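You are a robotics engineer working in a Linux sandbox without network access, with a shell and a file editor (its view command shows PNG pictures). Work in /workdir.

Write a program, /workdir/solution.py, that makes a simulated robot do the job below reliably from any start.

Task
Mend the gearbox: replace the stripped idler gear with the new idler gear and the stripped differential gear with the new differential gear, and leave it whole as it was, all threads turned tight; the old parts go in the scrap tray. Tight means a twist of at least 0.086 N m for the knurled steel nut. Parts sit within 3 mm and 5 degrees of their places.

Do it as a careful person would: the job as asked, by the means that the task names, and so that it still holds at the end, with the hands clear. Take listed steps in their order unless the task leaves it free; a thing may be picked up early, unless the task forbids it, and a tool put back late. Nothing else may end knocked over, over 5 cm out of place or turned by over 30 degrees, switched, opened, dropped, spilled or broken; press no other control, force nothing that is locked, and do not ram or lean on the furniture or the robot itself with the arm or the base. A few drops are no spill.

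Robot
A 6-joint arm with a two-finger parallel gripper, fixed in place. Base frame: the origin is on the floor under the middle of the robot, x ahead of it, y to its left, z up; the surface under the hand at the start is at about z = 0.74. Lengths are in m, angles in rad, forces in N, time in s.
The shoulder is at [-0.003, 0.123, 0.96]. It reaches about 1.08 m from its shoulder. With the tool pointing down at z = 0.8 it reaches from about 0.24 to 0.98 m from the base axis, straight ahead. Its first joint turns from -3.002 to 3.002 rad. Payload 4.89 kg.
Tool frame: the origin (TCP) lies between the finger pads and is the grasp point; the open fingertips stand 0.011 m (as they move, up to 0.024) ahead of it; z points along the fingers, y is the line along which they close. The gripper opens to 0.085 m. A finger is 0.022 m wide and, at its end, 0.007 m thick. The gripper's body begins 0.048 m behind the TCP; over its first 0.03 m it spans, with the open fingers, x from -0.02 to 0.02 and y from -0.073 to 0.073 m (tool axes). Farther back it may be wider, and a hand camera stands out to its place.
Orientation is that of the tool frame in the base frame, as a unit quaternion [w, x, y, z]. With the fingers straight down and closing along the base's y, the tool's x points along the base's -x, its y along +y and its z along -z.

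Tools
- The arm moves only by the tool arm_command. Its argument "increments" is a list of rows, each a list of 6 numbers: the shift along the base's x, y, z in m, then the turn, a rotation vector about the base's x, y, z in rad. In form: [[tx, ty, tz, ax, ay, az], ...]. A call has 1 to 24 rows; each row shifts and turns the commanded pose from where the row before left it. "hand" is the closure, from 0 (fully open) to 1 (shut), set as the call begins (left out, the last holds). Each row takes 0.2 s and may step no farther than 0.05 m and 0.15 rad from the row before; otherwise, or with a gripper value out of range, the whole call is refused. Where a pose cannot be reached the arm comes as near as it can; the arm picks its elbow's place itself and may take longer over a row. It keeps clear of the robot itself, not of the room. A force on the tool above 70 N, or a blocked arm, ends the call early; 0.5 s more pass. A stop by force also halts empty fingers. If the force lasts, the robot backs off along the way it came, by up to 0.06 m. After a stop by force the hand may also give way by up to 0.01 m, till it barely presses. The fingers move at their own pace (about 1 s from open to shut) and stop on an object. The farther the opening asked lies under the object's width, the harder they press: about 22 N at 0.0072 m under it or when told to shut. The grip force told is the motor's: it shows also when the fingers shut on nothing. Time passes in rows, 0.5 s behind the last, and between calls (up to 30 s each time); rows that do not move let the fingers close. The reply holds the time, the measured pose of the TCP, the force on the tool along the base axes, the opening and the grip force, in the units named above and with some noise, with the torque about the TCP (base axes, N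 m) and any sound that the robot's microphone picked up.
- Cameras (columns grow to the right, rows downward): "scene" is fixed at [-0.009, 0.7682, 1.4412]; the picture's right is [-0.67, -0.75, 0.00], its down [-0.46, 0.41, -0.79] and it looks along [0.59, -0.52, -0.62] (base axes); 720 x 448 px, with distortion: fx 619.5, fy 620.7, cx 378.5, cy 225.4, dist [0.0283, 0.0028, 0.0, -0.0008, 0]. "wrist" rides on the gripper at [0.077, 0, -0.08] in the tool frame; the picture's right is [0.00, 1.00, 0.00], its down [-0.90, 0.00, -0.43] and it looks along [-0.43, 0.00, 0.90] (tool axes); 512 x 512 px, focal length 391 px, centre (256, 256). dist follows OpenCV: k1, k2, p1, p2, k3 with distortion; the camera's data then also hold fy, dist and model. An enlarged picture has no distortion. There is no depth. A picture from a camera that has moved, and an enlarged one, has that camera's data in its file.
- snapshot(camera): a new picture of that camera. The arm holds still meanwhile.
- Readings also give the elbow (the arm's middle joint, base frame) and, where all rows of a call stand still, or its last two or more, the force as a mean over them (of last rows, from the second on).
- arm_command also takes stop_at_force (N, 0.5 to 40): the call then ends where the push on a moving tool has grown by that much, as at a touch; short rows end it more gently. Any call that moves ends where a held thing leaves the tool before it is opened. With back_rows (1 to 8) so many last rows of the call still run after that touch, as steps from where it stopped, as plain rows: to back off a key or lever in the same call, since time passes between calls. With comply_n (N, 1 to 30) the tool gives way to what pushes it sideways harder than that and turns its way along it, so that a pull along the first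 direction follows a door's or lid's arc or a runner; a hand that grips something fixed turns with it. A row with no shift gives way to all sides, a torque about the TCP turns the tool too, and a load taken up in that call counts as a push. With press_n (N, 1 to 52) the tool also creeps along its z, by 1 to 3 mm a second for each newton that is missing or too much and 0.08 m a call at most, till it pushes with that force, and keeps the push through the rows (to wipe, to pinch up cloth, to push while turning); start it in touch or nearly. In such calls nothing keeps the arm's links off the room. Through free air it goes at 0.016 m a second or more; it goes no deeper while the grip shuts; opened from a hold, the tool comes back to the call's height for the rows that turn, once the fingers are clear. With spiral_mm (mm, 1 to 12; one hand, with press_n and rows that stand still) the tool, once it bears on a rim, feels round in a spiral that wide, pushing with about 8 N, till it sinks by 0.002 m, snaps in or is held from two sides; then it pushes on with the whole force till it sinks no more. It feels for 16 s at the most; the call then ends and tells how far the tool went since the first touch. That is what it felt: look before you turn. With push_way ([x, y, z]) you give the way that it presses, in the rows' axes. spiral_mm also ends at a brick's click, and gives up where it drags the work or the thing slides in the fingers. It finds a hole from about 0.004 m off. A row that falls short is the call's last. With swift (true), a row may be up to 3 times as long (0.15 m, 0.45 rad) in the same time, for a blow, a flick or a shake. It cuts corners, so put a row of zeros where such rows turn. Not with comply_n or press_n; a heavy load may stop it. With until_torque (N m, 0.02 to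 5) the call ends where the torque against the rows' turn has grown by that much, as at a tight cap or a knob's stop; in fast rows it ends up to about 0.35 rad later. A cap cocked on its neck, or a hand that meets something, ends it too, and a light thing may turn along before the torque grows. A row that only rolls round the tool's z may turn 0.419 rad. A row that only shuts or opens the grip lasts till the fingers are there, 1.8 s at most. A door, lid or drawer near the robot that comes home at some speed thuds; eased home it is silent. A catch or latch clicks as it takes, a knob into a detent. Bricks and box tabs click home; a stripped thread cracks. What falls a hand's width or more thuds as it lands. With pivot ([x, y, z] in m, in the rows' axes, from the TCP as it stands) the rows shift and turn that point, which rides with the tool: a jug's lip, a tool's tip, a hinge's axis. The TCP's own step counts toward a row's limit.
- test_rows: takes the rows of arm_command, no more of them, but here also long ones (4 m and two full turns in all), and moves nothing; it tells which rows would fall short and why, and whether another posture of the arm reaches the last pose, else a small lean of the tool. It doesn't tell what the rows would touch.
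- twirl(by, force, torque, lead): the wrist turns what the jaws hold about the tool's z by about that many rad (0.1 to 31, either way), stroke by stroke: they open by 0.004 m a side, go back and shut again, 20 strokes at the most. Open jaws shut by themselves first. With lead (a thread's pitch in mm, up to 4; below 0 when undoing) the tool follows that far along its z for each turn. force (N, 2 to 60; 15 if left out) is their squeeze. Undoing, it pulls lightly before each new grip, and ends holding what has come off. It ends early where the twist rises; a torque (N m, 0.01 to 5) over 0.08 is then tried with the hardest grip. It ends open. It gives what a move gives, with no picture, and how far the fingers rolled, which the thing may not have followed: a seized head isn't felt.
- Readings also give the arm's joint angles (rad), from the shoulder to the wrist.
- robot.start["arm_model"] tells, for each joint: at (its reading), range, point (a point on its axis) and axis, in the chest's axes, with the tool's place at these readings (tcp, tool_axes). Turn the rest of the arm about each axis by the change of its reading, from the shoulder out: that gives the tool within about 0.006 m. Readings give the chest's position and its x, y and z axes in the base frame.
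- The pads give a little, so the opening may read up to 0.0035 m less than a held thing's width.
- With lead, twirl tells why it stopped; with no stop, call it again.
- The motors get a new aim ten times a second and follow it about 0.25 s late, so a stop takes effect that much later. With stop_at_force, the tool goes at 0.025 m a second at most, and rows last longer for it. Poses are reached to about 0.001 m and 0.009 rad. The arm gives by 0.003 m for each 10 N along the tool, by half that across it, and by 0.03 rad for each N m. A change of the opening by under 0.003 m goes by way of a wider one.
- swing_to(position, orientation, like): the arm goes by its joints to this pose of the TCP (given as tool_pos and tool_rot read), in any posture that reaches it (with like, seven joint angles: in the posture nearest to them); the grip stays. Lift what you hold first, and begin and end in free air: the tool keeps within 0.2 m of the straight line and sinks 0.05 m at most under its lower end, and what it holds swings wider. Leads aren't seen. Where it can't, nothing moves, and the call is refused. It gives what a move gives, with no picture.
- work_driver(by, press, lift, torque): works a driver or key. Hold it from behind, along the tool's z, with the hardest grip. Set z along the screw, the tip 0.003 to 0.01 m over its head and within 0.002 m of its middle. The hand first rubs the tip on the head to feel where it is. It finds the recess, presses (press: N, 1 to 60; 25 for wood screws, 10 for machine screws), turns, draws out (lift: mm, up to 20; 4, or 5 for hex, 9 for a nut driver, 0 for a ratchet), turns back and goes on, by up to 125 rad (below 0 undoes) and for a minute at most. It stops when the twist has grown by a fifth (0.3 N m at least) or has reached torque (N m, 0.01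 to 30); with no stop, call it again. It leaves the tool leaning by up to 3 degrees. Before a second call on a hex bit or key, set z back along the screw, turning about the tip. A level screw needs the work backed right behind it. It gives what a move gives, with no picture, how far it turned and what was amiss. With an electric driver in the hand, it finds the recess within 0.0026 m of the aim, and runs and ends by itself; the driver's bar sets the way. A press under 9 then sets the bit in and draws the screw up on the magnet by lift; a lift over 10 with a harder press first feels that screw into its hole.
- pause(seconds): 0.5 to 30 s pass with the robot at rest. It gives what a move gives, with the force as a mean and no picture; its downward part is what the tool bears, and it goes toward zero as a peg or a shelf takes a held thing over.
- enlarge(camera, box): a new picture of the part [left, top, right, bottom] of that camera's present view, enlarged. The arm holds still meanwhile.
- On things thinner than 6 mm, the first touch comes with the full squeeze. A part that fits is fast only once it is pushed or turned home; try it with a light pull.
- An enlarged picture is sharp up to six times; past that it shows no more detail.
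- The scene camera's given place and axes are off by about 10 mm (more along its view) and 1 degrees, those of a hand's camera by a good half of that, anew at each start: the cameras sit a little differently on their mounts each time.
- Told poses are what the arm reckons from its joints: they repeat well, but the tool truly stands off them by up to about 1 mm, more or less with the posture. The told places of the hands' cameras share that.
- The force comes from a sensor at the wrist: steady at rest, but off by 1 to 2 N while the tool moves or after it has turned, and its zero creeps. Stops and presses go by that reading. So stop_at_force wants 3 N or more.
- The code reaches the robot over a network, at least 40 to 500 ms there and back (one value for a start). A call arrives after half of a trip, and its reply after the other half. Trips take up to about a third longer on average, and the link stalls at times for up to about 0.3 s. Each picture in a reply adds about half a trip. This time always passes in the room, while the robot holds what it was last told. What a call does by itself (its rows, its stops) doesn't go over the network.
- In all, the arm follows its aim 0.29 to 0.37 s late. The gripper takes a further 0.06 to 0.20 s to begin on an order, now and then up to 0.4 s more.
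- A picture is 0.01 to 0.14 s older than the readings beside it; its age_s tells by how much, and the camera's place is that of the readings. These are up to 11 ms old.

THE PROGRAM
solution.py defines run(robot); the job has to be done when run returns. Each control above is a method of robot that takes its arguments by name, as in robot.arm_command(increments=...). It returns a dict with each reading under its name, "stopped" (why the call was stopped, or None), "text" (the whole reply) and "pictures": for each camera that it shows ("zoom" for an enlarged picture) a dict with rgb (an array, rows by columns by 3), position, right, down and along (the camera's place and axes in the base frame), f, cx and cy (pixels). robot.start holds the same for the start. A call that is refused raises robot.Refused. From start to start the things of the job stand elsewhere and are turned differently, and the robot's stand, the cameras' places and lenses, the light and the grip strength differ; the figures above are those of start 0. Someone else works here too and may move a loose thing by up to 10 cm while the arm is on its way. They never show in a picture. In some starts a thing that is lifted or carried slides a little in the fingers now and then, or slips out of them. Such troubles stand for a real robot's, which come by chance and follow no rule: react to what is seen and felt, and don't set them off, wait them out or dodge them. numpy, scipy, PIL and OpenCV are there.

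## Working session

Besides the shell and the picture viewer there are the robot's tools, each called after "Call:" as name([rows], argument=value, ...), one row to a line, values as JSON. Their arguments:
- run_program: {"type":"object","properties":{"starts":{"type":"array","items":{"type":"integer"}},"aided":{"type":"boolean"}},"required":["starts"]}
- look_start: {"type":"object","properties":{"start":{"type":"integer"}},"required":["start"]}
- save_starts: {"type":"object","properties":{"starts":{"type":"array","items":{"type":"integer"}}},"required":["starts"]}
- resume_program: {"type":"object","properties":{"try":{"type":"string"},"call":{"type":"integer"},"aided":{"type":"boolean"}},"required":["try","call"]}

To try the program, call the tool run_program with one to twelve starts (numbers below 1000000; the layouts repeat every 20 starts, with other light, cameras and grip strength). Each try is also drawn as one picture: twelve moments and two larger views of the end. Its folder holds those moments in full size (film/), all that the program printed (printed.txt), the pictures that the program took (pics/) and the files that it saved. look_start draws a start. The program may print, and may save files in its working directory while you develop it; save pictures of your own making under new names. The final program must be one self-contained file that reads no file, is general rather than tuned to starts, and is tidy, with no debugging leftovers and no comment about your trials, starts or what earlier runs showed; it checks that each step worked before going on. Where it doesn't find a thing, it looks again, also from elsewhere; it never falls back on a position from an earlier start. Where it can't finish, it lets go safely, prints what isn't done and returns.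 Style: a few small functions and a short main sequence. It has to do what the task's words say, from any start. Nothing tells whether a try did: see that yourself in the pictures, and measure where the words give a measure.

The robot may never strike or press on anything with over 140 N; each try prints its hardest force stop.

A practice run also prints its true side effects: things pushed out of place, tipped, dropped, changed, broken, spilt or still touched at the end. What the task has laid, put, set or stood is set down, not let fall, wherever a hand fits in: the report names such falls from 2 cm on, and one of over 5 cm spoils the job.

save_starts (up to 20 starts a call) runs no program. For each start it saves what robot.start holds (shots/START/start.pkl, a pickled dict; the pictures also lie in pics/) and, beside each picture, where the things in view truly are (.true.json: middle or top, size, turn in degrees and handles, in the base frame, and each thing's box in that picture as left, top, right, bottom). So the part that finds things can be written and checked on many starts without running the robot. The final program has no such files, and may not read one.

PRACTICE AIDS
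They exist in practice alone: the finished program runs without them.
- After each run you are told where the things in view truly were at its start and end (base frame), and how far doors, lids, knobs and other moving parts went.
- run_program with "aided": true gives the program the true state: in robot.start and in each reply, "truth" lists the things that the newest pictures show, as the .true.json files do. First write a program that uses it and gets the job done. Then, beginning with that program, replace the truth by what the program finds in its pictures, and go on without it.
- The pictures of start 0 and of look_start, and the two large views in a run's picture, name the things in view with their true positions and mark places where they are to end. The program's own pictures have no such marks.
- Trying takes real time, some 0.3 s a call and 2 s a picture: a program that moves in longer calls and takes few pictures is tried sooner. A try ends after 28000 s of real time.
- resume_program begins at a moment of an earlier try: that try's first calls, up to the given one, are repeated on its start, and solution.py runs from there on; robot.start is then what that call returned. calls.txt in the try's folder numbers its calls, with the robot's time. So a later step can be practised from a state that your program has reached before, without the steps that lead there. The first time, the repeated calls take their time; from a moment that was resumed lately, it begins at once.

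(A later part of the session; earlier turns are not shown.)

```bash
cd /workdir && ls && cat build.sh && cat devwrap.py && cat src/a_head.py src/b_models.py
```

```text
P0.npy
build.sh
c0.npy
cal.pkl
core.py
dev.py
devwrap.py
dv.py
e1.py
e2.py
lib.py
log.txt
m.py
pics
runs
shots
show_truth.py
solution.py
src
start0
t1.py
t2.py
t3.py
t4.py
t5.py
t6.py
t7.py
t8.py
t9.py
v
vis.py
#!/bin/bash
cd /workdir; cat src/[a-z]_*.py > core.py
if [ "$1" = final ]; then cp core.py solution.py; elif [ "$1" = dev ]; then cat core.py devwrap.py $2 > solution.py; fi


# ======== practice-only logging ========
import time as _time, traceback as _tb, pickle as _pk, functools as _ft
_L=open('log.txt','w',buffering=1); _S={'n':0,'t':0,'truth':[],'pics':[],'rec':[]}
def log(*a): print(f"[{_S['n']} {_S['t']:.0f}]",*a,file=_L)
def _f(p):
    return 'None' if p is None else f"({p[0,3]*1e3:.1f} {p[1,3]*1e3:.1f} {p[2,3]*1e3:.1f} y{np.degrees(yaw_of(p)):.1f} l{np.degrees(lean_of(p)):.1f})"
_SKIP=('tool_pos','tool_rot','contact_force','ft_torque','finger_gap','grip_force','joint','elbow','chest','clock','mean force')
class _Robot:
    def __init__(s,r): s._r=r; s.start=r.start; s.Refused=r.Refused
    def __getattr__(s,k):
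        def call(**kw):
            _S['n']+=1
            try: r=getattr(s._r,k)(**kw)
            except s._r.Refused as e:
                log('REFUSED',k,e); raise
            _S['t']=r.get('clock',_S['t'])
            if k in('snapshot','enlarge'):
                _S['pics'].append(_S['n']); _S['truth']=r.get('truth',[])
                for t in _S['truth']:
                    if 'centre' in t:
                        key=f"{t['name']} {t['centre']} yaw {t['yaw']} tilt {t['tilt']}"
                        if key not in _S.setdefault('seen',set()): _S['seen'].add(key); log('   T',key)
            elif 'tool_pos' in r:
                a=Arm.__new__(Arm); a.reading=r
                ex=' | '.join(l for l in r['text'].split('\n') if not l.startswith(_SKIP))
                o={q:(round(v,2) if isinstance(v,float) else v) for q,v in kw.items() if q!='increments'}
                log('  .',len(kw.get('increments',[])),o,_f(a.pose),'F',r['contact_force'],'Tz',r['ft_torque'][2],'gap',r['finger_gap'],r['grip_force'],('STOP '+str(r['stopped'])[:90] if r['stopped'] else ''),ex[:200] if 'sound' in ex or 'spiral_mm' in kw or r['stopped'] else '')
            return r
        return call
def _true(part,pose):
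    c=carry(pose,(0,0,-part.kind.height/2)); name={'spur gear':'spur gear','cover':'gearbox cover'}.get(part.name,'knurled steel nut' if 'nut' in part.name else part.name.replace('new ',''))
    T=[t for t in _S['truth'] if t['name']==name and 'centre' in t]
    if not T: return ''
    t=min(T,key=lambda t:norm(c-t['centre'])); return f"err {((c-t['centre'])*1e3).round(1).tolist()} true yaw {t['yaw']} tilt {t['tilt']}"
def _wrapfit(name):
    f=globals()[name]
    def g(views,part,guess):
        t=_time.process_time(); pose,score=f(views,part,guess); pics=_S['pics'][-len(views):]
        log(' FIT',name,part.name,pics,f'{score:.2f}',_f(pose),'moved',_f(inv(guess)@pose),_true(part,pose),f'{_time.process_time()-t:.1f}s')
        _S['rec'].append((name,part.name,pics,views[0].mount,guess,pose,score,_S['truth'])); _pk.dump(_S['rec'],open('rec.pkl','wb'))
        return pose,score
    globals()[name]=g
_wrapfit('fit_part'); _wrapfit('fit_held')
_fm=fit_mount
def fit_mount(views,case):
    pose,score=_fm(views,case); log(' MOUNT',f'{score:.2f}',views[0].mount.round(4),_f(pose),[round(float(match([v],WHOLE,pose[None],.0003)[0]),2) for v in views]); return pose,score
_rf=refine
def refine(views,shape,*a,**k):
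    pose,score=_rf(views,shape,*a,**k)
    if shape is CASE: log(' CASE',_S['pics'][-1],f'{score:.2f}',_f(pose))
    return pose,score
def _wrapm(cls,name):
    f=getattr(cls,name)
    def g(s,*a,**k):
        log('>',name,*[x.name for x in a if isinstance(x,Part)])
        try: r=f(s,*a,**k)
        except Trouble as e:
            if not getattr(e,'seen',0): log('TROUBLE',e); e.seen=1
            raise
        if name=='calibrate': log(' CAL',s.mount.round(4),_f(s.case))
        if name=='find_tray': log(' TRAY',_f(inv(s.case)@s.tray))
        if name=='find' : log(' OFFSET',a[0].name,_f(s.offset(a[0])))
        if name=='see_grip' : log(' LOAD',s.held.name,_f(s.load))
        return r
    setattr(cls,name,g)
for _n in 'calibrate find_case find_tray find pick_up lay_down insert tighten recover see_grip let_go'.split(): _wrapm(Mechanic,_n)
_ps=persist
def persist(m,step,part):
    log('STEP',step.__name__,part.name); return _ps(m,step,part)
_run=run
def run(robot):
    try: _run(_Robot(robot))
    except Exception:
        log('CRASH',_tb.format_exc()); print(_tb.format_exc()[-600:])
    log('END')
"""Mend the gearbox: strip it, scrap the two worn gears, fit the new ones and build it up again.

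Things are found by fitting their known edges to pictures. Poses are 4x4 matrices in the base frame.
A part's origin is the middle of its top. The case's origin is on the board, midway between the cover's
studs, with y toward the shaft. The hand's frame is the tool's, turned so that its z points up.
"""
from dataclasses import dataclass

import cv2
import numpy as np
from numpy.linalg import inv, norm
from scipy.optimize import least_squares
from scipy.spatial.transform import Rotation as Rot

MM = 0.001
TURN = 2 * np.pi
ACROSS = np.pi / 2  # the hand's yaw on the case at which the fingers close across it


class Trouble(Exception):
    """A step did not work."""


# ---------------------------------------------------------------- geometry

def pose_of(shift=(0, 0, 0), turn=(0, 0, 0)):
    """One pose, or many, from shifts and rotation vectors."""
    shift, turn = np.broadcast_arrays(np.asarray(shift, float), np.asarray(turn, float))
    pose = np.zeros(shift.shape[:-1] + (4, 4))
    pose[..., :3, :3], pose[..., :3, 3], pose[..., 3, 3] = Rot.from_rotvec(turn.copy()).as_matrix(), shift, 1
    return pose


def upright(place=(0, 0, 0), yaw=0.):
    return pose_of(place, np.multiply.outer(yaw, (0, 0, 1)))


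def raised(pose, by):
    return upright((0, 0, by)) @ pose


def at_height(pose, z):
    return raised(pose, z - pose[2, 3])


def carry(pose, points):
    """Points of a frame in its parent's frame; many poses give many sets of points."""
    shift = pose[..., None, :3, 3] if pose.ndim > 2 else pose[:3, 3]
    return np.asarray(points) @ np.swapaxes(pose[..., :3, :3], -1, -2) + shift


def yaw_of(pose):
    return np.arctan2(pose[1, 0] - pose[0, 1], pose[0, 0] + pose[1, 1])


def lean_of(pose):
    return np.arccos(np.clip(pose[2, 2], -1, 1))


def bearing(pose):
    return np.arctan2(pose[1, 3], pose[0, 3])


def wrap(angle, period=TURN):
    return (angle + period / 2) % period - period / 2


def grid(*axes):
    return np.stack(np.meshgrid(*axes, indexing="ij"), -1).reshape(-1, len(axes))


def span(extent, step):
    return np.arange(-round(extent / step), round(extent / step) + 1) * step


# ---------------------------------------------------------------- what the things look like (sizes in mm)

# How the inside of an edge differs from its outside, as weights on red, green and blue.
BRIGHT, DARK, BLUE, WARM, ANY = (.33, .33, .33), (-.33, -.33, -.33), (-.4, 0, .6), (.6, 0, -.4), (0, 0, 0)


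def edge(corners, z, inside, step=3.):
    """Samples along a line that has the inside on its left; each is a point, an outward normal and a colour."""
    corners, rows = np.array(corners, float), []
    for a, b in zip(corners, corners[1:]):
        count = max(1, round(norm(b - a) / step))
        normal = np.array([b[1] - a[1], a[0] - b[0], 0]) / norm(b - a)
        rows += [[*(a + (b - a) * (i + .5) / count) * MM, z * MM, *normal, *inside] for i in range(count)]
    return np.array(rows)


def circle(radius, angles, x=0, y=0):
    return np.c_[x - radius * np.sin(angles), y + radius * np.cos(angles)]


def ring(radius, z, inside, x=0, y=0, count=16):
    corners = circle(radius / np.cos(np.pi / count), np.linspace(0, TURN, count + 1), x, y)
    return edge(corners, z, inside, step=99)


def teeth(count, module, z, inside):
    pitch, radius = TURN / count, count * module / 2
    radii = np.resize(radius + module * np.array([-1.2, 1, 1, -1.2]), 4 * count + 1)
    angles = (np.arange(count + 1)[:, None] + [-.37, -.13, .13, .37]).ravel()[:4 * count + 1] * pitch
    return edge(circle(radii, angles), z, inside)


def sides(half_x, half_y, y, z, inside, long_x, long_y):
    """The straight middle pieces of a rectangle's four sides."""
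    lines = [[(half_x, -long_y), (half_x, long_y)], [(long_x, half_y), (-long_x, half_y)]]
    return np.vstack([edge(np.multiply(line, sign) + (0, y), z, inside, 5) for line in lines for sign in (1, -1)])


def shifted(shape, y, z):
    return shape + np.r_[0, y * MM, z * MM, np.zeros(6)]


@dataclass(eq=False)
class Kind:
    core: np.ndarray  # edges near the origin, which look much the same however the part leans
    outline: np.ndarray  # what tells it from afar
    detail: np.ndarray  # the other edges
    pitch: float  # the spin after which it looks the same; 0 if it is round
    height: float
    discs: tuple  # its footprint: (y, radius) of each disc
    width: float  # between the pads
    depth: float  # how far below its top the fingertips reach
    face: np.ndarray  # points that show its colour
    grip_y: float = 0.

    @property
    def shape(self):
        return np.vstack([self.core, self.detail])


HOLES = np.vstack([ring(3.6, -1.8, DARK, x, y) for x, y in circle(16.9, np.arange(6) * TURN / 6)])
HEXAGON = edge(circle(6.3, np.arange(7) * TURN / 6), 0, DARK, 1.6)
BEARINGS = [np.vstack([ring(10.4, .2, WARM, y=y, count=24), ring(7.4, .2, DARK, y=y)]) for y in (-24, 38)]
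RIM = edge([(-12, 54), (-20, 46), *circle(31, np.radians(np.arange(40, 321, 20)), y=-24), (20, 46), (12, 54),
            (-12, 54)], 0, BLUE)
NUT_TOP = np.vstack([ring(8.85, 0, ANY, count=48), ring(2.25, 0, DARK)])
IDLER_HUB = np.vstack([ring(5.2, 0, ANY, count=24), ring(2.75, 0, DARK, count=24)])
DIFF_HUB = np.vstack([ring(7.1, 0, ANY, count=32), ring(3.3, 0, DARK, count=24)])

NUT = Kind(NUT_TOP, NUT_TOP[::2], NUT_TOP[:0], 0, 12 * MM, ((0, 9),), 18 * MM, 10 * MM, ring(6, 0, ANY))
SPUR = Kind(np.vstack([HEXAGON, ring(25.5, -1.8, WARM, count=24)]),
            np.vstack([ring(26.4, -1.8, WARM, count=32), ring(5.8, 0, DARK)]),
            np.vstack([HOLES, teeth(66, .8, -1.8, WARM)]), TURN / 6, 10 * MM, ((0, 27),), 53 * MM, 8.5 * MM,
            ring(22, -1.8, ANY))
COVER = Kind(np.vstack([RIM[::2], *[b[:24:2] for b in BEARINGS]]), RIM[::2],
             np.vstack([RIM[1::2], *BEARINGS, ring(2.3, 0, DARK, y=-66), ring(2.3, 0, DARK, y=66)]),
             TURN, 18 * MM, ((-66, 7), (-24, 31), (10, 22), (38, 22), (66, 7)), 40 * MM, 15 * MM,
             ring(11, 0, ANY), 14 * MM)
IDLER = Kind(IDLER_HUB, np.vstack([ring(13.6, -2, BRIGHT, count=24), ring(4, 0, DARK)]), teeth(28, 1, -2, BRIGHT),
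             TURN / 28, 14 * MM, ((0, 15),), 27 * MM, 11 * MM, ring(9, -2, ANY))
DIFF = Kind(DIFF_HUB, np.vstack([ring(24.6, -16, BRIGHT, count=32), ring(4, 0, DARK, count=8)]),
            teeth(50, 1, -16, BRIGHT), TURN / 50, 28 * MM, ((0, 26),), 14 * MM, 13 * MM, ring(18, -16, ANY))

CASE = np.vstack([sides(44.8, 84.8, 2, 7, ANY, 40, 80),
                  *[ring(3.1, 8, DARK, x, y) for x in (-36, 36) for y in (-74, 78)]])
STOPS = sides(51.6, 91.6, 2, 4.7, WARM, 28, 56)
WHOLE = np.vstack([CASE, STOPS, shifted(RIM[RIM[:, 1] < .01], 0, 32), shifted(BEARINGS[0][:24], 0, 32),
                   shifted(DIFF_HUB, -24, 42), shifted(HOLES, 38, 56), shifted(NUT_TOP, 38, 68),
                   shifted(NUT_TOP, -66, 44)])

TABLE_Z, BOARD_THICK, TRAY_FLOOR, BOX_TOP = .74, 9 * MM, 4 * MM, 68 * MM
# Blocks that stand in the way, in the frame of the case or the tray: x, y, half sizes and top.
BOARD = (25, -3, 115, 300, 0)
CASE_BLOCKS = (BOARD, (0, 2, 52, 92, 9), (0, 0, 31, 75, 14), (0, -66, 2, 2, 43), (0, 66, 2, 2, 43),
               (0, -24, 3, 3, 27), (0, 15, 3, 3, 27), (0, 38, 10, 10, 26), (0, 38, 7, 7, 67))
TRAY_BLOCKS = ((0, 0, 55, 65, 4), (-53, 0, 3, 65, 22), (53, 0, 3, 65, 22), (0, -63, 55, 3, 22), (0, 63, 55, 3, 22))
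# Ranges of (red - blue) / (red + blue).
STEEL, WHITE, BROWN, ORANGE, NAVY = (-1, 1), (-.15, .17), (.17, .6), (.3, 1), (-1, -.25)


@dataclass(eq=False)
class Part:
    name: str
    kind: Kind
    tint: tuple
    seat: np.ndarray  # its place, in the case's frame
    pin_top: float  # the height on the case of what it is slid over
    pose: np.ndarray = None  # where it was last known to be
    mounted: bool = False  # known to sit in its place; a nut is then tight


def make_part(name, kind, tint, y, top, pin_top, mounted=True):
    return Part(name, kind, tint, upright((0, y * MM, top * MM)), pin_top * MM, mounted=mounted)


def footprint(kind, spare=0.):
    """Points that cover a part's top, and so much to spare round it."""
    points = grid(span(.06, 4 * MM), span(.1, 4 * MM), [0])
    return points[np.any([norm(points - (0, y * MM, 0), axis=1) <= radius * MM + spare
                          for y, radius in kind.discs], axis=0)]


def finger_points(kind, spare=0.):
    """Points that cover the fingers' ends, in the hand's frame, as they close on such a part."""
    y = np.linspace(kind.width / 2, kind.width / 2 + 18 * MM + spare, 7)
    return grid(np.linspace(-1, 1, 7) * (11 * MM + spare), np.r_[-y, y], [-fingertips(kind.width)])
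```

```bash
cd /workdir && cat src/c_vision.py src/d_arm.py
```

```text
# ---------------------------------------------------------------- fitting shapes to pictures

class View:
    """A picture and its camera, whose told place is corrected by the mount's error (shift and turn)."""

    def __init__(self, picture, mount=np.zeros(6)):
        self.rgb = picture["rgb"].astype(np.float32)
        self.focal, self.centre = picture["f"], np.array([picture["cx"], picture["cy"]]) - .5
        axes = Rot.from_matrix(np.c_[picture["right"], picture["down"], picture["along"]])
        self.told, self.mount, self.blurred = pose_of(picture["position"], axes.as_rotvec()), mount, {}

    def project(self, points, mount=None):
        mount = self.mount if mount is None else mount
        local = carry(inv(self.told @ pose_of(mount[:3], mount[3:])), points)
        return local[..., :2] / np.maximum(local[..., 2:], MM) * self.focal + self.centre

    def scale(self, point):
        return self.focal / norm(point - self.told[:3, 3])

    def inside(self, pixels):
        return np.all((pixels > 4) & (pixels < np.array(self.rgb.shape[1::-1]) - 5), -1)

    def sample(self, pixels, blur=.7):
        blur = round(max(blur, .7), 1)
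        if blur not in self.blurred:
            self.blurred[blur] = cv2.GaussianBlur(self.rgb, (0, 0), blur)
        flat = np.zeros((pixels.size // 1024 + 1, 512, 2), np.float32)
        flat.ravel()[:pixels.size] = pixels.ravel()
        values = cv2.remap(self.blurred[blur], flat, None, cv2.INTER_LINEAR, borderMode=cv2.BORDER_REPLICATE)
        return values.reshape(-1, 3)[:pixels.size // 2].reshape(pixels.shape[:-1] + (3,))

    def tint(self, points):
        colour = self.sample(self.project(points), 1.5)
        return (colour[..., 0] - colour[..., 2]) / (colour[..., 0] + colour[..., 2] + 10)

    def trace(self, shape, pose):
        """The pixels of a shape's samples and the outward normals there."""
        pixels = self.project(carry(pose, shape[:, :3]))
        along = self.project(carry(pose, shape[:, :3] + 1e-4 * np.cross((0, 0, 1), shape[:, 3:6]))) - pixels
        return pixels, along[..., ::-1] * (-1, 1) / (norm(along, axis=-1, keepdims=True) + 1e-9)

    def contrast(self, shape, pixels, normals, width):
        """The change of colour, of the expected kind, across each sample and along it."""
        out, side = normals * width, normals[..., ::-1] * (-width, width)
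        inner, outer, left, right = (self.sample(pixels + step, .7 * width) for step in (-out, out, side, -side))
        level, colour = (inner + outer).mean(-1) + 20, shape[:, 6:]
        across, along = (np.where(colour.any(-1), (change * colour).sum(-1), np.sqrt((change ** 2).mean(-1))) / level
                         for change in (inner - outer, left - right))
        return across, np.abs(along)


def match(views, shape, poses, width):
    """For each pose, how much of the shape's edges the views show there (up to 1), give or take width."""
    scores, batch = [[]], 100000 // len(shape)
    for first in range(0, len(poses), batch):
        some, total = poses[first:first + batch], 0
        for view in views:
            pixels, normals = view.trace(shape, some)
            across, along = view.contrast(shape, pixels, normals, max(1, width * view.scale(poses[:, :3, 3].mean(0))))
            seen = view.inside(pixels)
            value = seen * (across - along) / (np.abs(across) + along + .03)
            total = total + value.sum(-1) / np.maximum(seen.sum(-1), .7 * len(shape))
        scores.append(total / len(views))
    return np.concatenate(scores)


def search(views, shape, pose, width, x=(0,), y=(0,), z=(0,), rx=(0,), ry=(0,), rz=(0,)):
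    """The best matching pose among these changes, which are in the pose's own axes."""
    steps = grid(x, y, z, rx, ry, rz)
    poses = pose @ pose_of(steps[:, :3], steps[:, 3:] * (1, 1, 0)) @ upright(yaw=steps[:, 5])
    return poses[match(views, shape, poses, width).argmax()]


def nearest_edges(view, shape, pose, reach):
    """For each sample the pixel of the nearest fitting edge, its normal, its strength and a tolerance."""
    pixels, normals = view.trace(shape, pose)
    reach = max(1.5, reach * view.scale(pose[:3, 3]))
    offsets = span(1.5 * reach, .15 * reach)
    across, along = view.contrast(shape, pixels + offsets[:, None, None] * normals, normals, max(1, reach / 4))
    value = np.maximum(across - along, 0)[1:-1] * (across[1:-1] >= across[:-2]) * (across[1:-1] > across[2:])
    value = value / (value + .05) * np.exp(-.5 * (offsets[1:-1, None] / reach) ** 2)
    best, each = value.argmax(0), np.arange(len(shape))
    before, top, after = (across[best + k, each] for k in range(3))
    fraction = np.clip(.5 * (before - after) / np.minimum(before - 2 * top + after, -1e-6), -.5, .5)
    found = pixels + (offsets[best + 1] + fraction * .15 * reach)[:, None] * normals
    return found, normals, value[best, each] * view.inside(pixels), np.full(len(shape), reach / 2.5)


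def refine(views, shape, pose, spread, reaches=(1, .6, .4, .4), mount_spread=np.zeros(6)):
    """Fit the pose, within its spread, to the nearest edges; also the views' mount if that has a spread."""
    spread, change, mount = np.r_[spread, mount_spread], np.zeros(12), views[0].mount
    free = np.flatnonzero(spread)

    def misfit(c):
        points = carry(pose @ pose_of(c[:3], c[3:6]), shape[:, :3])
        return ((np.concatenate([view.project(points, mount + c[6:]) for view in views]) - found) * normals).sum(-1)

    for reach in reaches:
        edges = [nearest_edges(view, shape, pose @ pose_of(change[:3], change[3:6]), reach * MM) for view in views]
        found, normals, strength, tolerance = map(np.concatenate, zip(*edges))
        slope = (np.array([misfit(change + 1e-5 * np.eye(12)[i]) for i in free]) - misfit(change)) / 1e-5
        for _ in range(4):
            error = misfit(change)
            weighted = slope * strength / (1 + (error / tolerance) ** 2) ** 2 / (1 + tolerance ** 2)
            change[free] -= np.linalg.solve(weighted @ slope.T + np.diag(spread[free] ** -2.),
                                            weighted @ error + change[free] / spread[free] ** 2)
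        for view in views:
            view.mount = mount + change[6:]
    pose = pose @ pose_of(change[:3], change[3:6])
    return pose, match(views, shape, pose[None], .3 * MM)[0]


def peaks(poses, scores, least, apart, count):
    """The best few poses that lie apart from each other."""
    found, scores = [], scores.copy()
    while len(found) < count and len(scores) and scores.max() > least:
        found.append(poses[scores.argmax()])
        scores[norm(poses[:, :2, 3] - found[-1][:2, 3], axis=1) < apart] = -1
    return found


def floor_in_view(view, z, step):
    """Points of the level plane at this height that the picture shows."""
    origin, axis = view.told[:3, 3], view.told[:3, 2]
    distance = (z - origin[2]) / min(axis[2], -.3)
    points = grid(span(.8 * distance, step), span(.8 * distance, step), [0]) + origin + distance * axis
    points[:, 2] = z
    return points[view.inside(view.project(points))]


def tinted(view, points, face, tint):
    """Which of the points have that tint round them."""
    value = np.median(view.tint(points[:, None] + face[::2, :3]), -1)
    return (value > tint[0]) & (value < tint[1])


def spun(points, count):
    """An upright pose at each point for each of so many yaws."""
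    return (upright(points)[:, None] @ upright(yaw=np.arange(count) * TURN / count)).reshape(-1, 4, 4)


def spot_gearbox(view):
    """Likely poses of the whole gearbox: a blue disc and an orange one of the right sizes, side by side."""
    points = floor_in_view(view, TABLE_Z + BOARD_THICK + 32 * MM, 4 * MM)
    poses = spun(points[tinted(view, points, ring(20, 0, ANY), NAVY)], 48) @ upright((0, 24 * MM, -32 * MM))
    poses = poses[tinted(view, carry(poses, [(0, 38 * MM, 56 * MM)])[:, 0], SPUR.face, ORANGE)]
    shape = np.vstack([shifted(RIM[RIM[:, 1] < .01], 0, 32), shifted(SPUR.outline[:32], 38, 56), STOPS[::2]])
    return peaks(poses, match([view], shape, poses, 3 * MM), .1, .03, 3)


def spot_part(view, part, floor):
    """Likely poses of a loose part that lies about at the floor's height."""
    kind = part.kind
    points = floor_in_view(view, floor + kind.height, 2 * MM if kind is not COVER else 4 * MM)
    poses = spun(points[tinted(view, points, kind.face, part.tint)], 48 if kind is COVER else 1)
    width = {NUT: 1.3, COVER: 4}.get(kind, 2.5) * MM
    return peaks(poses, match([view], kind.outline, poses, width), .25, .02, 6)


def fit_part(views, part, guess):
    """A part's pose near the guess, leaning or not, and how well it matches."""
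    kind, near = part.kind, span(12 * MM, 1.2 * MM)
    spins = np.arange(4) * kind.pitch / 4 - kind.pitch / 2 if kind.pitch else (0,)
    if kind in (SPUR, COVER):
        spins = span(TURN / 12, .05) if kind is SPUR else span(.12, .02)
    pose = search(views, kind.core, upright(guess[:3, 3], yaw_of(guess)), 1.2 * MM, near, near, span(12 * MM, 2 * MM))
    pose, _ = refine(views, kind.core, pose, (.003, .003, .003, .01, .01, .1), (1.5, 1, .6))
    fits = []
    for leans in ((0,), span(.6, .05)):
        start = search(views, kind.shape[::1 + len(spins) // 8], pose, .5 * MM, rx=leans, ry=leans, rz=spins)
        fits.append(refine(views, kind.shape, start, (.002, .002, .002, .1, .1, .1 * bool(kind.pitch))))
    pose, score = max(fits, key=lambda fit: fit[1])
    tint = np.median([view.tint(carry(pose, kind.face[:, :3])) for view in views])
    return pose, score * (part.tint[0] < tint < part.tint[1])


def spot_tray(view, floor):
    """The tray's pose if the picture shows all of it, else None."""
    step = 2 * MM
    points = floor_in_view(view, floor + 20 * MM, step)
    red, green, blue = view.sample(view.project(points), 1.5).T
    points = points[(red > 1.8 * green + 5) & (green < 1.4 * blue + 5)]
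    if len(points) < 1500:
        return None
    points = points[norm(points - np.median(points, 0), axis=1) < .095]
    (x, y), (a, b), degrees = cv2.minAreaRect(points[:, :2].astype(np.float32))
    whole = .1 < min(a, b) < .125 and .12 < max(a, b) < .145
    return upright((x, y, floor), np.radians(degrees) + (a > b) * TURN / 4) if whole else None


def fit_mount(views, case):
    """From views of the whole gearbox: its pose and how well it matches. Sets the views' mount."""
    points, pixels = WHOLE[::8, :3], []
    for view in views:
        near = span(30 * MM, 2.5 * MM)
        pose = search([view], WHOLE[::3], case, 2.5 * MM, near, near, span(12 * MM, 6 * MM), rz=span(.08, .04))
        pose, _ = refine([view], WHOLE, pose, (.005,) * 3 + (.02,) * 3, (3, 2, 1.5, 1, .6))
        pixels.append(view.project(carry(pose, points)))

    def placed(change):
        return case @ upright((change[6], change[7], 0), change[8])

    def misfit(change):
        seen = [view.project(carry(placed(change), points), change[:6]) for view in views]
        return np.r_[.1 * np.ravel(np.subtract(seen, pixels)), change[:6] / .01]

    change = least_squares(misfit, np.zeros(9), x_scale=MM, loss="soft_l1", f_scale=.2).x
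    for view in views:
        view.mount = change[:6]
    return refine(views, WHOLE, placed(change), (.003, .003, 0, 0, 0, .02), (1.5, 1, .6, .4), np.full(6, .005))


def fit_held(views, part, expected):
    """A held part's pose, which is the expected one unless the picture says otherwise, and how well it matches."""
    spread = (.0007, .0007, .002, .02, .02, .05 * bool(part.kind.pitch))
    pose, score = refine(views, part.kind.shape, expected, spread)
    if score < .5:
        moved, better = fit_part(views, part, expected)
        if better > score + .1:
            return moved, better
    return pose, score


# ---------------------------------------------------------------- the arm

OPEN, SHUT = .085, 0.
STILL = [0.] * 6
GAPS = np.array([0, 8.8, 17.2, 25.2, 34.4, 42.4, 51.2, 68.5, 85.3]) * MM
CLOSURES = [1, .9, .8, .7, .6, .5, .4, .2, 0]
TIPS = np.array([24.4, 24.5, 24.6, 24.3, 23.6, 22.7, 21.2, 17.3, 11.3]) * MM


def fingertips(gap):
    """How far the fingertips reach below the hand's origin."""
    return np.interp(gap, GAPS, TIPS)


class Arm:
    def __init__(self, robot):
        self.robot, self.reading = robot, robot.start
        self.aim = self.pose

    @property
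    def pose(self):
        turn = Rot.from_quat(np.roll(self.reading["tool_rot"], -1)) * Rot.from_rotvec((0, np.pi, 0))
        return pose_of(self.reading["tool_pos"], turn.as_rotvec())

    @property
    def gap(self):
        return self.reading["finger_gap"]

    @property
    def twist(self):
        return self.reading["ft_torque"][2]

    def middle_yaw(self, pose):
        """The hand's yaw at that place with the wrist in the middle of its range."""
        return self.reading["joint angles"][0] + wrap(bearing(pose) - bearing(self.pose))

    def unwound(self, pose):
        return self.middle_yaw(pose) + wrap(yaw_of(pose) - self.middle_yaw(pose))

    def between(self, target, count):
        """Evenly spaced poses from the present aim to the target, both included."""
        ends = [np.r_[pose[:3, 3], self.unwound(pose),
                      Rot.from_matrix((upright(yaw=-yaw_of(pose)) @ pose)[:3, :3]).as_rotvec()]
                for pose in (self.aim, target)]
        way = np.linspace(*ends, count + 1)
        return upright(way[:, :3], way[:, 3]) @ pose_of(turn=way[:, 4:])

    def command(self, rows, gap=None, **options):
        """Run the rows; False if the call was stopped."""
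        if gap is not None:
            options["hand"] = float(np.interp(gap, GAPS, CLOSURES))
        self.reading = self.robot.arm_command(increments=np.array(rows, float).tolist(), **options)
        if self.reading["stopped"]:
            self.aim = self.pose
        return not self.reading["stopped"]

    def move(self, target, gap=None, step=.04, **options):
        """Go straight to the target; False if something stopped the hand on the way."""
        path = self.between(target, 20)
        turning = Rot.from_matrix(path[1:, :3, :3] @ path[:-1, :3, :3].transpose(0, 2, 1)).magnitude().max() * 20
        path = self.between(target, 1 + int(max(norm(target[:3, 3] - self.aim[:3, 3]) / step, turning / .14)))
        turns = Rot.from_matrix(path[1:, :3, :3] @ path[:-1, :3, :3].transpose(0, 2, 1)).as_rotvec()
        rows = np.vstack([np.c_[np.diff(path[:, :3, 3], axis=0), turns], STILL])
        if not all(self.command(some, gap, **options) for some in np.array_split(rows, 1 + (len(rows) - 1) // 24)):
            return False
        self.aim = target
        return True

    def go(self, target, gap=None, **options):
        if not self.move(target, gap, **options):
            raise Trouble(f"the hand was stopped: {self.reading['stopped']}")

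    def line_up(self, target):
        """Come down to the target in two guarded legs, each of which makes good the error of the last."""
        for height in (5 * MM, 0):
            self.aim = self.pose
            self.go(raised(target, height), step=5 * MM, stop_at_force=6)

    def feel(self, z, force=4):
        """Move slowly up or down to that height; True if the hand met something first."""
        return not self.move(at_height(self.aim, z), step=2 * MM, stop_at_force=force)

    def set_gap(self, gap):
        self.command([STILL], gap)

    def roll(self, yaw, gap, rise=0., step=.41, **options):
        """Set the fingers, then turn the wrist alone; False if the call was stopped."""
        turn = yaw - self.unwound(self.aim)
        count = 1 + int(abs(turn) / step)
        self.aim = raised(self.aim, rise) @ upright(yaw=turn)
        return self.command([STILL, [0, 0, rise, 0, 0, 0]] + [[0, 0, 0, 0, 0, turn / count]] * count, gap, **options)

    def swing(self, target):
        """Go round the robot to the target, high above the things on the table."""
        level = max(self.aim[2, 3], TABLE_Z + .34)
        self.go(at_height(self.aim, level), OPEN)
        turn = bearing(target) - bearing(self.aim)
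        ahead = upright(yaw=-turn) @ at_height(target, level)
        count = 1 + int(abs(turn) / .4)
        for share, pose in zip(np.linspace(0, 1, count + 1)[1:], self.between(ahead, count)[1:]):
            self.go(upright(yaw=share * turn) @ pose)
```

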